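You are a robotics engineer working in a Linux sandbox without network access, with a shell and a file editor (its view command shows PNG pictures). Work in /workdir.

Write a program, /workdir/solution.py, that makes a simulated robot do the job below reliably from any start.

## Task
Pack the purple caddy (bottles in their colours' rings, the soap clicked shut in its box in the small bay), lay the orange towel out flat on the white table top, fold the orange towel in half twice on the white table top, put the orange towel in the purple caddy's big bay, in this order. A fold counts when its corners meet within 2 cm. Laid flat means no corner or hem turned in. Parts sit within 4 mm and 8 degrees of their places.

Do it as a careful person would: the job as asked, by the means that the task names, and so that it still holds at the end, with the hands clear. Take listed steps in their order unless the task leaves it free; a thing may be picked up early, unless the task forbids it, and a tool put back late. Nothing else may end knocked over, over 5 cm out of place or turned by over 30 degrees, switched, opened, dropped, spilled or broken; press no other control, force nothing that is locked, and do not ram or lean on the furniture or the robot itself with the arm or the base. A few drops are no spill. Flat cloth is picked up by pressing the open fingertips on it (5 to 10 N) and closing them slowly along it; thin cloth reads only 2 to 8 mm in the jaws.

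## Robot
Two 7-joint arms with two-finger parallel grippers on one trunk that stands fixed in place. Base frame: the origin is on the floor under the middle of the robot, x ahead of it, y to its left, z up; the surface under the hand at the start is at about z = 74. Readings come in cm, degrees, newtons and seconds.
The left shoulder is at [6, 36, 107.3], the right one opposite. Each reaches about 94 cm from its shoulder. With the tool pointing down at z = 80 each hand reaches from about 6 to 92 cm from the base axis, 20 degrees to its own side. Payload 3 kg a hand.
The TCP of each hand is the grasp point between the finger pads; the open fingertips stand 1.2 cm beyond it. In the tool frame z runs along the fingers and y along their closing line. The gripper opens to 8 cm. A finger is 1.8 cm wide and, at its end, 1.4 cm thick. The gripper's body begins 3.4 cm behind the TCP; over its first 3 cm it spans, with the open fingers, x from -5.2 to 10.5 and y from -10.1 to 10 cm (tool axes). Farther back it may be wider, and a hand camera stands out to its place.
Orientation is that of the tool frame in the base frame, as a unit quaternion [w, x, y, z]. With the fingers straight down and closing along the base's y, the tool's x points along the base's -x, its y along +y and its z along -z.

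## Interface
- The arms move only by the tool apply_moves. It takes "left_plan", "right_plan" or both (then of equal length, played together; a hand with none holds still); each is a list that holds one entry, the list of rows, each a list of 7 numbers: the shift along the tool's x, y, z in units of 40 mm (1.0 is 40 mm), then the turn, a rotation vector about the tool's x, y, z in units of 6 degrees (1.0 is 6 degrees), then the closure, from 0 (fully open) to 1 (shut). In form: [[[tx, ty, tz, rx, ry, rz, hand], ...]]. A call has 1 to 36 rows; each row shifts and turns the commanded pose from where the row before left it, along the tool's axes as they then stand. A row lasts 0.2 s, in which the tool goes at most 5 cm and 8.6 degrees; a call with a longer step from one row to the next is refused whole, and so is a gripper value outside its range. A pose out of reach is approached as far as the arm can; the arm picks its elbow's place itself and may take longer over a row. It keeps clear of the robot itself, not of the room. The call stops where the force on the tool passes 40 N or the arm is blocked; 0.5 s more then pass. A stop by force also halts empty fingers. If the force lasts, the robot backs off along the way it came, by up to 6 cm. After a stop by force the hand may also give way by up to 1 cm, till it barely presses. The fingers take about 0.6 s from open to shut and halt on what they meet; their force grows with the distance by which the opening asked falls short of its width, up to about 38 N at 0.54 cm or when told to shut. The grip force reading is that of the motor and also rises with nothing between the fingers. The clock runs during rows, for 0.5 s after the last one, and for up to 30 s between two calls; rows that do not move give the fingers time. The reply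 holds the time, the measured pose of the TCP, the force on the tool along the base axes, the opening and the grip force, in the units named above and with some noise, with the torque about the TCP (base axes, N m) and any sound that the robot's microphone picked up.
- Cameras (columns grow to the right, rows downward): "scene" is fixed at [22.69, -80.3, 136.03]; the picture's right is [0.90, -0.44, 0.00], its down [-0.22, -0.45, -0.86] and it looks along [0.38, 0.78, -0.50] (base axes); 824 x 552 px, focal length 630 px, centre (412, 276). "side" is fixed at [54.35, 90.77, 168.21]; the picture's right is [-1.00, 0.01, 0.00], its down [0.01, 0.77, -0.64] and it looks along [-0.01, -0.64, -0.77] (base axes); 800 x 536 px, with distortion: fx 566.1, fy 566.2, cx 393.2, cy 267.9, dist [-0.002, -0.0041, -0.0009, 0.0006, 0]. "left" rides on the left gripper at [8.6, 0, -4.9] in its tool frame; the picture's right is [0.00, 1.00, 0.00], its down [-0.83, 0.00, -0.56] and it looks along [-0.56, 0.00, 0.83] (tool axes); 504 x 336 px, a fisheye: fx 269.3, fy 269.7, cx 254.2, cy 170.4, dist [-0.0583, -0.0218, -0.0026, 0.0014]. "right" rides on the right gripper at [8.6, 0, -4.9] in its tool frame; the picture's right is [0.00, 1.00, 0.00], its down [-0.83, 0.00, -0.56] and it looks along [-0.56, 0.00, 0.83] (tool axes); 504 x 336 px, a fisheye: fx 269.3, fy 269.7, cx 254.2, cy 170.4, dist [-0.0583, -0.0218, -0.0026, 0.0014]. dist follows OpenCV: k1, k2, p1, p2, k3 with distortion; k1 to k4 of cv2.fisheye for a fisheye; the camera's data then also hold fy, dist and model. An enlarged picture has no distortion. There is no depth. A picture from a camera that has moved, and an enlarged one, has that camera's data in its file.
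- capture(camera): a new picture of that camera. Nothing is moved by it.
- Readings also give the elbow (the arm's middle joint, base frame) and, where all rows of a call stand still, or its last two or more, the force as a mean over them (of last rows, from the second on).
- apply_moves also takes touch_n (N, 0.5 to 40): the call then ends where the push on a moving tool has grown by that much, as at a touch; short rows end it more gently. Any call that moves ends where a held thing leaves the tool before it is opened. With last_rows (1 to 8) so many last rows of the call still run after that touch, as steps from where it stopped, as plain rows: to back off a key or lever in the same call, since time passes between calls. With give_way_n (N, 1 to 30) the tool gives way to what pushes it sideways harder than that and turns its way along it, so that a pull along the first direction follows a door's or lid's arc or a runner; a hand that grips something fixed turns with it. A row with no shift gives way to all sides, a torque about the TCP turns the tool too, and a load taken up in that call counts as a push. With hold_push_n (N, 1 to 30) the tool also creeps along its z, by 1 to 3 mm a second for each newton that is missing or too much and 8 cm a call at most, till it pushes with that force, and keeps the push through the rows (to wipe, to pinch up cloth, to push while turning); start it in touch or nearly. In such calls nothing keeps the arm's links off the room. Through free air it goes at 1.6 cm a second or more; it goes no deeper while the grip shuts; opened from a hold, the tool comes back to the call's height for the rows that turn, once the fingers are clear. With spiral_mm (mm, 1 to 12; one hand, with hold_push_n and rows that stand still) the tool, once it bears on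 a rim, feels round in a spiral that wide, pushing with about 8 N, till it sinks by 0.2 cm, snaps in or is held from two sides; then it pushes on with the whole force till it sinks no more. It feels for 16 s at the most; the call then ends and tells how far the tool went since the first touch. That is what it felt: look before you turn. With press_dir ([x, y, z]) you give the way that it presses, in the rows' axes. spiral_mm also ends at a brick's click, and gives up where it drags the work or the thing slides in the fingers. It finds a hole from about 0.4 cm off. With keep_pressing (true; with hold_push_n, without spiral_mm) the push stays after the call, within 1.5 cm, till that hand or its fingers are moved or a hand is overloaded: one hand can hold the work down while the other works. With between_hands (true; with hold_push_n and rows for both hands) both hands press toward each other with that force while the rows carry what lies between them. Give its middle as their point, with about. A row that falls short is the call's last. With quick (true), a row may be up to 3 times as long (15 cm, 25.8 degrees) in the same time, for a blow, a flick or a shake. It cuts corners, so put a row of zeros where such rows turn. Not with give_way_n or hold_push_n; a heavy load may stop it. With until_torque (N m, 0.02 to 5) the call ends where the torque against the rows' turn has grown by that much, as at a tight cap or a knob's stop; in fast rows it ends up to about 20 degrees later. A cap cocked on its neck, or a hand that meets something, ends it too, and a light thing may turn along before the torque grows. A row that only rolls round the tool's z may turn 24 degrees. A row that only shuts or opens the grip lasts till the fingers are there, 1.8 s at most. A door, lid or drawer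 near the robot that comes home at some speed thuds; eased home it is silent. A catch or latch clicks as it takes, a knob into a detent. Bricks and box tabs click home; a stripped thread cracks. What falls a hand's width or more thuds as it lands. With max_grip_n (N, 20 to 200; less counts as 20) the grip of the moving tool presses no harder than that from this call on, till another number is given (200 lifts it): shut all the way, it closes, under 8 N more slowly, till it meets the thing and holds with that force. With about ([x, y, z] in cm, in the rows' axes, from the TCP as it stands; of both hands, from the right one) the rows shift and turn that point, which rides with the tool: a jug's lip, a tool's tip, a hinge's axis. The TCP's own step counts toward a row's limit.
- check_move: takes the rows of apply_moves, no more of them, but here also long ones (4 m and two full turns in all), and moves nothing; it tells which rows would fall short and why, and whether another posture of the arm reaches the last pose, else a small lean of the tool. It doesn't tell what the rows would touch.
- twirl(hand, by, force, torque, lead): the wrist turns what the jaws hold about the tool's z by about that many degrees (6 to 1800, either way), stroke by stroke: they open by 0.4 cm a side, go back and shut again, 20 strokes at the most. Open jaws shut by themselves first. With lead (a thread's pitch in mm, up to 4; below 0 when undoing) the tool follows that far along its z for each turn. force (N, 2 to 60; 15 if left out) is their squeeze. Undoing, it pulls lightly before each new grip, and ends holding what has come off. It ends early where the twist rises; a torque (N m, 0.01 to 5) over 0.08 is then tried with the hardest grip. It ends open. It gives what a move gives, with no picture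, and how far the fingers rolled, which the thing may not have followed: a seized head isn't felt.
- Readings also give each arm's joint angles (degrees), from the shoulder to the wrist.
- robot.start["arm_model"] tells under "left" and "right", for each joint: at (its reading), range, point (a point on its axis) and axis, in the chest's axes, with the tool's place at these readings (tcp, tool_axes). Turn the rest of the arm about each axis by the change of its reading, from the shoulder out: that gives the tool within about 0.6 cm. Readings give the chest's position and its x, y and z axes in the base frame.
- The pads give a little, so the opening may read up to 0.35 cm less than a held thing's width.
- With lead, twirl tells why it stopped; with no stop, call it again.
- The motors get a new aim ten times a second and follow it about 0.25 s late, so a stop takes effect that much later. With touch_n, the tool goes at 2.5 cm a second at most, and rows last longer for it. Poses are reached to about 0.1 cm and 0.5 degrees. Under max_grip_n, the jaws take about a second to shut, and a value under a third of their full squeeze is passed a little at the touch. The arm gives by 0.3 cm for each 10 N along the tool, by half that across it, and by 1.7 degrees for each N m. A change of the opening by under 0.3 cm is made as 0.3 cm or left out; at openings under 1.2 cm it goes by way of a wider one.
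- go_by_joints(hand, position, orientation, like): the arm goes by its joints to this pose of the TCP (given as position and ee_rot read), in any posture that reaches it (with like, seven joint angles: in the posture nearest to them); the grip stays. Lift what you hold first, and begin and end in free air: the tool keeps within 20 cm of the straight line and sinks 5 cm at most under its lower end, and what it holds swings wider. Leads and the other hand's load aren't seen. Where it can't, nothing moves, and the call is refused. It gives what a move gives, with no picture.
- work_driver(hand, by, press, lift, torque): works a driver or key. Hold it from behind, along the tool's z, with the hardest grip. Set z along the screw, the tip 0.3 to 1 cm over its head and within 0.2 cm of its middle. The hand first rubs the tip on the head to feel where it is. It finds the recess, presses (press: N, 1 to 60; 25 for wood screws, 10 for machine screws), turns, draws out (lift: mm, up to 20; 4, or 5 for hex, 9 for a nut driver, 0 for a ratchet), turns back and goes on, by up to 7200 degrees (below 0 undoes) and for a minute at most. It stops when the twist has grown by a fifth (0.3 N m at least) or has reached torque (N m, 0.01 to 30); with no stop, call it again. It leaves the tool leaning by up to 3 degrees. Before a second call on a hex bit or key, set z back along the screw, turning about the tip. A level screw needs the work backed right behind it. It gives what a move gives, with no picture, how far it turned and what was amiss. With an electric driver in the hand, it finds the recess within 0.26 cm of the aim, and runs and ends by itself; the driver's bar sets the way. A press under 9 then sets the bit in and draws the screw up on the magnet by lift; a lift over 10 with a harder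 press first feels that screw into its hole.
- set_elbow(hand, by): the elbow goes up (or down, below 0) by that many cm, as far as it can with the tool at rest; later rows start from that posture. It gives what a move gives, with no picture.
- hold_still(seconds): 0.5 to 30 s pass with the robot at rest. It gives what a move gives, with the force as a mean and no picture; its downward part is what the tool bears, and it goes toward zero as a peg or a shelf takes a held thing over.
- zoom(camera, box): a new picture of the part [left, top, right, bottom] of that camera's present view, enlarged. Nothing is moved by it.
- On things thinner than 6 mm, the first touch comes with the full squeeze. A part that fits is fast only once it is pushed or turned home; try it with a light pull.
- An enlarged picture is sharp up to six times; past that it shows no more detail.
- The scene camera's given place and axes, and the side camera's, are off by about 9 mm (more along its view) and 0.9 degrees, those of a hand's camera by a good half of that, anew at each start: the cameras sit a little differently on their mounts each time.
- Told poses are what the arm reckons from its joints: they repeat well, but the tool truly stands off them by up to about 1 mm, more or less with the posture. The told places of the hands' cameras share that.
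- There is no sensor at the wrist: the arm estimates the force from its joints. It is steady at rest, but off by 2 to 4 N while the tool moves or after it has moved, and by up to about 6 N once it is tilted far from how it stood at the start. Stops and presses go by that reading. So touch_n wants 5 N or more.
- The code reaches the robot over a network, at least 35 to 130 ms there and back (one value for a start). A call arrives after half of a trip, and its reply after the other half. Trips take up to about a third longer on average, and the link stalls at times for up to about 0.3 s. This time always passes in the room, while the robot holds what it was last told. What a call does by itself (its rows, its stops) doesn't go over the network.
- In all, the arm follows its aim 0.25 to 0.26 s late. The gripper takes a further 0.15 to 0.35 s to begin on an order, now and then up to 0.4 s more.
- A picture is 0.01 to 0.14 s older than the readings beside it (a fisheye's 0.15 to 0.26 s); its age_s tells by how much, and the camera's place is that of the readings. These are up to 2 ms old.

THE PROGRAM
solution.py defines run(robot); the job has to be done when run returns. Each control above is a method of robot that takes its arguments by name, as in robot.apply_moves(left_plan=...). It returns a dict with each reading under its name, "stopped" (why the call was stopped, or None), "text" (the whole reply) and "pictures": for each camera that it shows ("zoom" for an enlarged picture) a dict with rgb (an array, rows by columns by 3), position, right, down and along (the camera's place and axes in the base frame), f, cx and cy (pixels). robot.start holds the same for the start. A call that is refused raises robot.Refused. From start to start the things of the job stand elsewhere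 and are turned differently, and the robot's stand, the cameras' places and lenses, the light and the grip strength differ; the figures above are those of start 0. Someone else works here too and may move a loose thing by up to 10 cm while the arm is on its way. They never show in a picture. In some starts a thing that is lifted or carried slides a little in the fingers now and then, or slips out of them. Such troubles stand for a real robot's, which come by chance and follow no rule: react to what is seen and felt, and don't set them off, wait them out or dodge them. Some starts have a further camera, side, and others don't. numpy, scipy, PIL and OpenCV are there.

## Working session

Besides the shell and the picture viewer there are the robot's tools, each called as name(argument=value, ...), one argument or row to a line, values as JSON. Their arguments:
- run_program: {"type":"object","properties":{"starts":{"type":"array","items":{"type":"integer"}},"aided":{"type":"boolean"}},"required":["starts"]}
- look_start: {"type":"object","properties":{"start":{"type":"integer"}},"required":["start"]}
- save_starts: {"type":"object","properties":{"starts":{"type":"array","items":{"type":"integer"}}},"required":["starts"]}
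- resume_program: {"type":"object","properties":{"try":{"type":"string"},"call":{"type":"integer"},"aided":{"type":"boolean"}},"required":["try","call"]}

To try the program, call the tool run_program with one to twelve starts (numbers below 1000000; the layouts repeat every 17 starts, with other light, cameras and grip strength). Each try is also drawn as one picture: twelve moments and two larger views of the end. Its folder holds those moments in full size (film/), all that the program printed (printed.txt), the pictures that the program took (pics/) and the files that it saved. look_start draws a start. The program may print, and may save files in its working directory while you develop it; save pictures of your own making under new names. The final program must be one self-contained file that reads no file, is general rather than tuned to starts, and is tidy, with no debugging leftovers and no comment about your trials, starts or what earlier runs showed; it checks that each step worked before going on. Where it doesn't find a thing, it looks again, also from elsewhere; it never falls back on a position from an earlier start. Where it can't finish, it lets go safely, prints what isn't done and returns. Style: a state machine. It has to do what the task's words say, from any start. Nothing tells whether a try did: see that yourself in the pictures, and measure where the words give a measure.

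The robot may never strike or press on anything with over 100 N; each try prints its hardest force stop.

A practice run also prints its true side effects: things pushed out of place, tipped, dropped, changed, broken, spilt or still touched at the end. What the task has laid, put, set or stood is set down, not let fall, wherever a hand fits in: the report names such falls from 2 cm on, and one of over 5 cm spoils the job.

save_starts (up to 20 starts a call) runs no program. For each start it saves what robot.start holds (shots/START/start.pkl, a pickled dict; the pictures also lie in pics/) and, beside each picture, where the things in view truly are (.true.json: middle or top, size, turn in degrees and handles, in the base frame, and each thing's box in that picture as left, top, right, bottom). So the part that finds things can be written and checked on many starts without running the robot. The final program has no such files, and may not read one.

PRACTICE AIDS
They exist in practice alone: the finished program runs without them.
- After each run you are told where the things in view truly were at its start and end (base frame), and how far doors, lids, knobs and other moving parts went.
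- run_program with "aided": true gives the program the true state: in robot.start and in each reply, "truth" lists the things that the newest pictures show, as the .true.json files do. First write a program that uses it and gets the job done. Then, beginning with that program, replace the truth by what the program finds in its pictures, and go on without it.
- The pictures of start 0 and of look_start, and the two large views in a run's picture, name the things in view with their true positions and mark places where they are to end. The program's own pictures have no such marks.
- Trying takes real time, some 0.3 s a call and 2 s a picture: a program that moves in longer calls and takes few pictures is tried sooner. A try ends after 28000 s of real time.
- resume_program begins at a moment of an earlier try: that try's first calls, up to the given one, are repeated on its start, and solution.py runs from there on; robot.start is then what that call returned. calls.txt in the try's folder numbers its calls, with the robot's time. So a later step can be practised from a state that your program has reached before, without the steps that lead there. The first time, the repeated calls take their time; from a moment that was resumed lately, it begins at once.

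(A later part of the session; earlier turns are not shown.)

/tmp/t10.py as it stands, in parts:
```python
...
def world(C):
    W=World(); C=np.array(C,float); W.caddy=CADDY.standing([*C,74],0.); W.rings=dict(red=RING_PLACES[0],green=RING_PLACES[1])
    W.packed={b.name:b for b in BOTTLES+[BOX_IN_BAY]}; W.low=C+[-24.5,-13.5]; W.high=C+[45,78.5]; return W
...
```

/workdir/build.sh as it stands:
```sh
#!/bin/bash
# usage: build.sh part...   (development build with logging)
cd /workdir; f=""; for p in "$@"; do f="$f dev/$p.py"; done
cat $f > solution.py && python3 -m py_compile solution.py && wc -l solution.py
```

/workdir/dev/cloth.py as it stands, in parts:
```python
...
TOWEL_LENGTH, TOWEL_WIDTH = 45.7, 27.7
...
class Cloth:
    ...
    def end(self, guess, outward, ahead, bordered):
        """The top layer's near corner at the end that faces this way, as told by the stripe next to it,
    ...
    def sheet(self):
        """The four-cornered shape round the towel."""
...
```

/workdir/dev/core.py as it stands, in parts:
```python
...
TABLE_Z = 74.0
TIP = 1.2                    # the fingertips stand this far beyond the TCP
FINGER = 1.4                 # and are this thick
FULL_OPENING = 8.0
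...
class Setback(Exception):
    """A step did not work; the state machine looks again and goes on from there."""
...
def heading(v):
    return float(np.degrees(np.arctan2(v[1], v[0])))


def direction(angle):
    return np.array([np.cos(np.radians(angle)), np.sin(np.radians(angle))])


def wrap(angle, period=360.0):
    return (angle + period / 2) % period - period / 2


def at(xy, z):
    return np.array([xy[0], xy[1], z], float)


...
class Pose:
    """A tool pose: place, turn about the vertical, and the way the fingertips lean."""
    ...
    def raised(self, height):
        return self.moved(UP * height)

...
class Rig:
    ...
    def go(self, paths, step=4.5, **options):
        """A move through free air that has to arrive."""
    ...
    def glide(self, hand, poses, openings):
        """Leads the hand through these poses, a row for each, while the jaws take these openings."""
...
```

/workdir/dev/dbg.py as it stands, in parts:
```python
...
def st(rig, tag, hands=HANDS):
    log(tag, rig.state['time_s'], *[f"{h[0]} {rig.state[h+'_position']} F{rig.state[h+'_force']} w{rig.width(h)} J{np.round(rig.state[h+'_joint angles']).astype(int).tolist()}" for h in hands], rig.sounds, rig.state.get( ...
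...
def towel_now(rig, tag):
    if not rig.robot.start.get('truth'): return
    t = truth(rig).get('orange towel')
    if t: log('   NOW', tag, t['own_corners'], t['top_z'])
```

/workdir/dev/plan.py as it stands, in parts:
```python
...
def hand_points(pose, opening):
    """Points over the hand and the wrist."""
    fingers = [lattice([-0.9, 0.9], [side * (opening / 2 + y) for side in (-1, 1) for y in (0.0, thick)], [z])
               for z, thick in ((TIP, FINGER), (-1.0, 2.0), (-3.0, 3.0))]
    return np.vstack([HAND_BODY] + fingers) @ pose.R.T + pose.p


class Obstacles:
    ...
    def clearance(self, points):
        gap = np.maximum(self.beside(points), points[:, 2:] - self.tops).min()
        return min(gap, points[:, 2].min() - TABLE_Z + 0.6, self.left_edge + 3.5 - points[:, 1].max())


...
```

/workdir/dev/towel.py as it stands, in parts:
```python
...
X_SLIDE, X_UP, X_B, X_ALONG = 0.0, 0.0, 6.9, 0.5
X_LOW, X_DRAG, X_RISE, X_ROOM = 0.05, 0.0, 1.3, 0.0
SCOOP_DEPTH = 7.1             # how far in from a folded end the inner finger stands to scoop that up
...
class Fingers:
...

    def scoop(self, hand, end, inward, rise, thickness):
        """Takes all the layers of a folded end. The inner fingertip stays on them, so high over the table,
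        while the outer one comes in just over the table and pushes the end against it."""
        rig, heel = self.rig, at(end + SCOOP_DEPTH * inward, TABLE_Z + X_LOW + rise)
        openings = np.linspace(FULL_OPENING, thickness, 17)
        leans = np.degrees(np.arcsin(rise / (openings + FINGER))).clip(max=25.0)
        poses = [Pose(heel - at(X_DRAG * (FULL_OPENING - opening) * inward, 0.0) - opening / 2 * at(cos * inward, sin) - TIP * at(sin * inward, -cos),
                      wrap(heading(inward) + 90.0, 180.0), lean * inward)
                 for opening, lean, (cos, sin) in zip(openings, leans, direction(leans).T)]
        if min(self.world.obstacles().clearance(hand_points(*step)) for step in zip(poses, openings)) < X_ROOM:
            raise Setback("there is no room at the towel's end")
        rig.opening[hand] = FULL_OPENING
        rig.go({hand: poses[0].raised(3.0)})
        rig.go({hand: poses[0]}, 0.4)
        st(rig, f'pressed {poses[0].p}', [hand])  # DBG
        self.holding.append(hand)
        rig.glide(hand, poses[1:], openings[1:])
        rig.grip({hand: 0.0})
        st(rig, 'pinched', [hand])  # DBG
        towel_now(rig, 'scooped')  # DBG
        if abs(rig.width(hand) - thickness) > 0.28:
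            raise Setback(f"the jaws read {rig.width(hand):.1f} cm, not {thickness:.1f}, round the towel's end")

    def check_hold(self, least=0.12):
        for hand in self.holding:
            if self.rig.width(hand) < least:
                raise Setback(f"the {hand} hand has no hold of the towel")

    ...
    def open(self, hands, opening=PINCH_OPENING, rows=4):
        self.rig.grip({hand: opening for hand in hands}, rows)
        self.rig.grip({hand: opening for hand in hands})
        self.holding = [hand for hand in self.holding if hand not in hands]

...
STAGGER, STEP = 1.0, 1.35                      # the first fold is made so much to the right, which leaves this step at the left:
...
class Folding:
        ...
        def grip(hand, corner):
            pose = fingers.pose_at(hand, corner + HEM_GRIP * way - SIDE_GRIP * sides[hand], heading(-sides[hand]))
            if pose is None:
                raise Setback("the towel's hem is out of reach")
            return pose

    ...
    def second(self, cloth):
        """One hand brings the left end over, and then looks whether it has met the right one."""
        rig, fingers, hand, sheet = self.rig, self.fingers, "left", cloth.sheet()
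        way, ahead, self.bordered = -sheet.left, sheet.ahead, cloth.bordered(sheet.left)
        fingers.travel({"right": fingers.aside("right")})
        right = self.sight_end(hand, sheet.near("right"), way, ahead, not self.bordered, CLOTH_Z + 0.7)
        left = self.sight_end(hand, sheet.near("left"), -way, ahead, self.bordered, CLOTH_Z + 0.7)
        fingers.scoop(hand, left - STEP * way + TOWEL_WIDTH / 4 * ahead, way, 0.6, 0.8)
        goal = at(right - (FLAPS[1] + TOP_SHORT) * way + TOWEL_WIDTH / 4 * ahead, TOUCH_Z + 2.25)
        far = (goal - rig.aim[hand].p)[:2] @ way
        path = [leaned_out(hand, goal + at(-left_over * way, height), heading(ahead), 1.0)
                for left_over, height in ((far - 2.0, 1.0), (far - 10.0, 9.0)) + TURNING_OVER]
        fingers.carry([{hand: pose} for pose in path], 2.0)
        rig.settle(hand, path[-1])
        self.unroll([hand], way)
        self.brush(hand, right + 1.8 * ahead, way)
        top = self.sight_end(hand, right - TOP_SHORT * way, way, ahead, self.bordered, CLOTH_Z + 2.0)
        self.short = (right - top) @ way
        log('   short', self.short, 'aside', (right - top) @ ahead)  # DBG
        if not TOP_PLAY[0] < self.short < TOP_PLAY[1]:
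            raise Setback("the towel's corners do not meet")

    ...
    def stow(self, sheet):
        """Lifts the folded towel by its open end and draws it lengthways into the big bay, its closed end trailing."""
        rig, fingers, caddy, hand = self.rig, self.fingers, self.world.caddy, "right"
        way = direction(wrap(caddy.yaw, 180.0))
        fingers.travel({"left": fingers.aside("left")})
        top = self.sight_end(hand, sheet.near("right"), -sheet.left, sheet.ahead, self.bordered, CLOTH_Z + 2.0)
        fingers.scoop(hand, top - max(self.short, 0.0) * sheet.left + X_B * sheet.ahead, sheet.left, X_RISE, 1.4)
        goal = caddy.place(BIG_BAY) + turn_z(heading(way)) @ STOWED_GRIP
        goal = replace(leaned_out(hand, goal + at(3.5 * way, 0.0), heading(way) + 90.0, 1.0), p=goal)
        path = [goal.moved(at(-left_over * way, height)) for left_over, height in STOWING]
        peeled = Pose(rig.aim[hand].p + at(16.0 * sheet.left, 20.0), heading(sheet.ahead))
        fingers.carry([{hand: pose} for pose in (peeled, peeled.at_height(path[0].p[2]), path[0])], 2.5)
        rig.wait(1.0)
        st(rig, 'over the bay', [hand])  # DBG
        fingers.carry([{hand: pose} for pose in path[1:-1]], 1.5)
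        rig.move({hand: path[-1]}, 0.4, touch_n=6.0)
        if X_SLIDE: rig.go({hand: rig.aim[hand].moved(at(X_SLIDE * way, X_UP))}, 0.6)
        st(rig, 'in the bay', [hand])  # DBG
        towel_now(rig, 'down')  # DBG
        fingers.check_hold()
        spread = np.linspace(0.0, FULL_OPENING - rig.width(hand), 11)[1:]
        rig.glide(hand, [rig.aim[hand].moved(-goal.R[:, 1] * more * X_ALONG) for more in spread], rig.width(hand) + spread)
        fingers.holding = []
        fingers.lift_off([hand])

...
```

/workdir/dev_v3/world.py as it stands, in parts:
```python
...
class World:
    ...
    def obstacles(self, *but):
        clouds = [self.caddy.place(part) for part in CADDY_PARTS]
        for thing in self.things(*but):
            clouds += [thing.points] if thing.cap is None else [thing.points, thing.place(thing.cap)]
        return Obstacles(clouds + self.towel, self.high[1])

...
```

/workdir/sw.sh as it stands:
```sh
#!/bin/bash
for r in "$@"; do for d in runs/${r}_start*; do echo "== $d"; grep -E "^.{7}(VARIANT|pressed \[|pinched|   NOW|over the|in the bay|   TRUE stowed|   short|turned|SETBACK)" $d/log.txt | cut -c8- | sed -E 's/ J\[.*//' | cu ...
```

```bash
cd /workdir; python3 - <<'E'
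s=open('dev/towel.py').read()
a=s.index('    def scoop(self'); b=s.index('    def check_hold(self')
s=s[:a]+'''    def scoop(self, hand, end, inward, rise, thickness, nudge=0.0):
        """Takes all the layers of a folded end. The inner fingertip stands on them, so high over the table, while the outer
        one starts at `end`, just over the table, and pushes them against it. It may first nudge them there from so far off."""
        rig = self.rig

        def pose(travel, opening, rise):
            lean = min(np.degrees(np.arcsin(rise / (opening + FINGER))), 25.0)
            (cos, sin), heel = direction(lean), at(end + (travel - FINGER) * inward, TABLE_Z + X_LOW)
            return Pose(heel + (opening / 2 + FINGER) * at(cos * inward, sin) - TIP * at(sin * inward, -cos),
                        wrap(heading(inward) + 90.0, 180.0), lean * inward)
        openings = np.linspace(FULL_OPENING, thickness, 17)
        closing = [pose(FULL_OPENING - opening, opening, rise) for opening in openings]
        coming = [pose(travel, FULL_OPENING, rise + 2.0) for travel in (-nudge, 0.0) if nudge] + closing[:1]
        if self.world.obstacles().clearance(np.vstack([hand_points(pose, 1.0) for pose in coming + closing])) < X_ROOM:
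            raise Setback("there is no room at the towel's end")
        rig.opening[hand] = FULL_OPENING
        rig.go({hand: coming[0].raised(3.0)})
        rig.go({hand: coming}, 0.4)
        st(rig, f'pressed {closing[0].p}', [hand])  # DBG
        towel_now(rig, 'nudged')  # DBG
        self.holding.append(hand)
        rig.glide(hand, closing[1:], openings[1:])
        rig.grip({hand: 0.0})
        st(rig, 'pinched', [hand])  # DBG
        towel_now(rig, 'scooped')  # DBG
        width = rig.width(hand)
        if not thickness - 0.15 < width < thickness + 0.3:
            rig.glide(hand, closing[::-1], openings[::-1])
            self.holding = []
            raise Setback(f"the jaws read {width:.2f} cm, not {thickness:.1f}, round the towel's end")

'''+s[b:]
s=s.replace("fingers.scoop(hand, left - STEP * way + TOWEL_WIDTH / 4 * ahead, way, 0.6, 0.8)","fingers.scoop(hand, left - (STEP + X_GAP2) * way + TOWEL_WIDTH / 4 * ahead, way, 0.6, 0.8)")
s=s.replace("fingers.scoop(hand, top - max(self.short, 0.0) * sheet.left + X_B * sheet.ahead, sheet.left, X_RISE, 1.4)","fingers.scoop(hand, top + (X_IN - max(self.short, 0.0)) * sheet.left + X_B * sheet.ahead, sheet.left, X_RISE, 1.4, X_NUDGE)")
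s=s.replace("X_LOW, X_DRAG, X_RISE, X_ROOM = 0.05, 0.0, 1.3, 0.0","X_LOW, X_GAP2, X_IN, X_NUDGE, X_RISE, X_ROOM = -0.05, 0.9, 0.8, 2.4, 1.3, 0.0")
open('dev/towel.py','w').write(s)
E
cat > variants.json <<'E'
[{"folds":2,"set":{}}, {"folds":2,"set":{"X_IN":1.4}}, {"folds":2,"set":{"X_IN":0.3,"X_B":6.0}}]
E
./build.sh core view things plan world hands survey packing cloth towel dbg job x_setup x_run3
```

```text
2533 solution.py
```

resume_program(
  try="091_start10",
  call=343,
  aided=true,
)

```text
start 10: the program ran to its end; ended at 757 s after 30 calls; force stops 0; side effects: none; picture: runs/108_start10/film.png
truly, at the start (base frame, cm): soap box middle [36.3, 16.4, 75.8], turned 89.0 degrees; soap bar middle [48.9, 10.4, 75.7], turned -120.0 degrees; shampoo bottle middle [27.6, 19.6, 79.5], turned 165.0 degrees; rinse bottle middle [61.0, 9.2, 79.5], turned -73.0 degrees; soap box lid middle [33.1, 4.7, 75.3], turned -167.0 degrees; orange towel middle [50.8, -20.5, 76.6], its own corners [[43.9, -11.3, 74.8], [51.8, -19.5, 74.3], [60.9, -31.7, 74.3], [45.8, -13.0, 78.8]], 22% lying open; white table top top [58.5, -17.5, 74.0], turned -90.0 degrees; purple caddy's big bay top [51.4, -50.0, 74.5], turned -90.0 degrees; bath caddy middle [48.0, -50.0, 76.9], turned -90.0 degrees; floor fan vanes middle [58.8, 51.9, 99.0], turned to 0.0 degrees (shut 0.0, open 180.0)
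truly, at the end (base frame, cm): soap box middle [31.6, -43.8, 76.3], turned -90.0 degrees; shampoo bottle middle [31.8, -51.7, 80.0], turned 156.0 degrees; rinse bottle middle [31.6, -58.2, 80.0], turned -152.0 degrees; soap box lid middle [31.6, -43.8, 78.9], turned 90.0 degrees; orange towel middle [54.3, -48.9, 76.0], its own corners [[65.1, -55.1, 75.3], [64.6, -55.6, 76.0], [65.1, -52.6, 74.8], [65.3, -54.2, 75.1]], 24% lying open; white table top top [58.5, -17.5, 74.0], turned -90.0 degrees; purple caddy's big bay top [51.5, -50.0, 74.5], turned -90.0 degrees; floor fan vanes middle [58.8, 51.9, 99.0], turned to 0.0 degrees (shut 0.0, open 180.0); bath caddy middle [48.1, -50.0, 76.9], turned -90.0 degrees
truly, parts that move: floor fan vanes turns from 0 (shut) to 180 (open) degrees: 0 at the start, 0 to 0 on the way, 0 at the end
The job is done.
```

resume_program(
  try="091_start10",
  call=343,
  aided=true,
)

```text
start 10: the program ran to its end; ended at 756 s after 30 calls; force stops 0; side effects: none; picture: runs/109_start10/film.png
truly, at the start (base frame, cm): soap box middle [36.3, 16.4, 75.8], turned 89.0 degrees; soap bar middle [48.9, 10.4, 75.7], turned -120.0 degrees; shampoo bottle middle [27.6, 19.6, 79.5], turned 165.0 degrees; rinse bottle middle [61.0, 9.2, 79.5], turned -73.0 degrees; soap box lid middle [33.1, 4.7, 75.3], turned -167.0 degrees; orange towel middle [50.8, -20.5, 76.6], its own corners [[43.9, -11.3, 74.8], [51.8, -19.5, 74.3], [60.9, -31.7, 74.3], [45.8, -13.0, 78.8]], 22% lying open; white table top top [58.5, -17.5, 74.0], turned -90.0 degrees; purple caddy's big bay top [51.4, -50.0, 74.5], turned -90.0 degrees; bath caddy middle [48.0, -50.0, 76.9], turned -90.0 degrees; floor fan vanes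 middle [58.8, 51.9, 99.0], turned to 0.0 degrees (shut 0.0, open 180.0)
truly, at the end (base frame, cm): soap box middle [31.7, -43.8, 76.3], turned -90.0 degrees; shampoo bottle middle [31.8, -51.7, 80.0], turned 156.0 degrees; rinse bottle middle [31.6, -58.2, 80.0], turned -152.0 degrees; soap box lid middle [31.7, -43.8, 78.9], turned 90.0 degrees; orange towel middle [52.7, -49.0, 76.2], its own corners [[65.0, -55.5, 75.3], [64.5, -55.7, 75.8], [52.1, -44.2, 74.8], [65.2, -54.2, 74.8]], 25% lying open; white table top top [58.5, -17.5, 74.0], turned -90.0 degrees; purple caddy's big bay top [51.5, -50.0, 74.5], turned -90.0 degrees; floor fan vanes middle [58.8, 51.9, 99.0], turned to 0.0 degrees (shut 0.0, open 180.0); bath caddy middle [48.1, -50.0, 76.9], turned -90.0 degrees
truly, parts that move: floor fan vanes turns from 0 (shut) to 180 (open) degrees: 0 at the start, 0 to 0 on the way, 0 at the end
The job is done.
```

resume_program(
  try="091_start10",
  call=343,
  aided=true,
)

```text
start 10: the program ran to its end; ended at 757 s after 30 calls; force stops 0; side effects: none; picture: runs/110_start10/film.png
truly, at the start (base frame, cm): soap box middle [36.3, 16.4, 75.8], turned 89.0 degrees; soap bar middle [48.9, 10.4, 75.7], turned -120.0 degrees; shampoo bottle middle [27.6, 19.6, 79.5], turned 165.0 degrees; rinse bottle middle [61.0, 9.2, 79.5], turned -73.0 degrees; soap box lid middle [33.1, 4.7, 75.3], turned -167.0 degrees; orange towel middle [50.8, -20.5, 76.6], its own corners [[43.9, -11.3, 74.8], [51.8, -19.5, 74.3], [60.9, -31.7, 74.3], [45.8, -13.0, 78.8]], 22% lying open; white table top top [58.5, -17.5, 74.0], turned -90.0 degrees; purple caddy's big bay top [51.4, -50.0, 74.5], turned -90.0 degrees; bath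 caddy middle [48.0, -50.0, 76.9], turned -90.0 degrees; floor fan vanes middle [58.8, 51.9, 99.0], turned to 0.0 degrees (shut 0.0, open 180.0)
truly, at the end (base frame, cm): soap box middle [31.6, -43.9, 76.3], turned -90.0 degrees; shampoo bottle middle [31.7, -51.8, 80.0], turned 155.0 degrees; rinse bottle middle [31.5, -58.3, 80.0], turned -152.0 degrees; soap box lid middle [31.6, -43.9, 78.9], turned 90.0 degrees; orange towel middle [53.7, -48.2, 75.9], its own corners [[64.7, -53.4, 76.6], [64.6, -53.5, 77.2], [65.0, -52.3, 74.8], [64.2, -52.5, 75.6]], 26% lying open; white table top top [58.5, -17.5, 74.0], turned -90.0 degrees; purple caddy's big bay top [51.4, -50.2, 74.5], turned -90.0 degrees; floor fan vanes middle [58.8, 51.9, 99.0], turned to 0.0 degrees (shut 0.0, open 180.0); bath caddy middle [48.0, -50.2, 76.9], turned -90.0 degrees
truly, parts that move: floor fan vanes turns from 0 (shut) to 180 (open) degrees: 0 at the start, 0 to 0 on the way, 0 at the end
The job is done.
```

```bash
cd /workdir; ./sw.sh 108 109 110 | grep -v -E "over the|VARIANT"
```

```text
== runs/108_start10
pressed [ 54.00356589 -23.6664737   75.88527733] 715.9 r [54.06, -23.71, 75.98] F[-0.1, 0.1, 3.7] w7.96
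   NOW nudged [[47.4, -27.9, 75.5], [47.8, -27.6, 76.1], [48.4, -27.6, 74.3], [48.2, -28.0, 74.9]] 78.4
pinched 722.3 r [54.0, -20.92, 76.12] F[2.5, -0.1, 5.7] w1.36
   NOW scooped [[47.8, -23.0, 76.2], [48.2, -23.7, 78.3], [49.4, -23.5, 74.5], [48.9, -23.4, 75.5]] 80.2
in the bay 739.2 r [57.9, -48.95, 77.63] F[-1.1, 1.7, 2.7] w1.29
   NOW down [[59.6, -55.1, 78.2], [59.5, -54.9, 80.3], [60.3, -54.2, 76.6], [60.2, -54.3, 77.6]] 81.5
   TRUE stowed [[65.1, -55.1, 75.3], [64.6, -55.6, 76.0], [65.1, -52.6, 74.8], [65.3, -54.2, 75.1]] 0.24 78.4
== runs/109_start10
pressed [ 53.99089564 -23.0666075   75.88527733] 716.2 r [54.04, -23.12, 75.98] F[-0.1, -0.7, 3.1] w7.96
   NOW nudged [[47.5, -27.8, 75.5], [47.8, -27.4, 76.1], [48.5, -27.4, 74.3], [48.3, -27.8, 74.9]] 78.4
pinched 721.6 r [53.96, -20.27, 76.09] F[1.4, -1.7, 5.1] w1.29
   NOW scooped [[49.1, -24.4, 74.5], [48.4, -23.9, 77.5], [49.4, -21.8, 74.3], [50.6, -24.1, 74.3]] 79.4
in the bay 738.5 r [57.84, -48.96, 77.68] F[0.3, 1.9, 3.3] w1.13
   NOW down [[62.2, -52.5, 76.9], [60.4, -54.5, 79.5], [52.1, -44.3, 74.8], [62.1, -51.1, 77.8]] 80.9
   TRUE stowed [[65.0, -55.5, 75.3], [64.5, -55.7, 75.8], [52.1, -44.2, 74.8], [65.2, -54.2, 74.8]] 0.25 78.7
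== runs/110_start10
pressed [ 53.11010265 -24.18545677  75.88527733] 715.9 r [53.13, -24.24, 75.98] F[2.3, -0.8, 3.8] w7.96
   NOW nudged [[47.3, -27.9, 75.5], [47.8, -27.5, 76.1], [48.3, -27.6, 74.3], [48.0, -28.0, 74.9]] 78.5
pinched 722.2 r [53.07, -21.41, 76.09] F[2.8, -0.7, 4.4] w1.48
   NOW scooped [[49.2, -24.6, 76.6], [49.0, -24.6, 78.9], [49.0, -23.2, 74.8], [49.1, -23.2, 75.3]] 79.7
in the bay 739.0 r [57.85, -48.96, 77.59] F[-1.6, 1.6, 0.9] w1.33
   NOW down [[60.9, -51.5, 79.2], [59.7, -52.9, 81.2], [60.5, -52.8, 74.8], [59.8, -52.9, 77.8]] 81.2
   TRUE stowed [[64.7, -53.4, 76.6], [64.6, -53.5, 77.2], [65.0, -52.3, 74.8], [64.2, -52.5, 75.6]] 0.26 78.8
```

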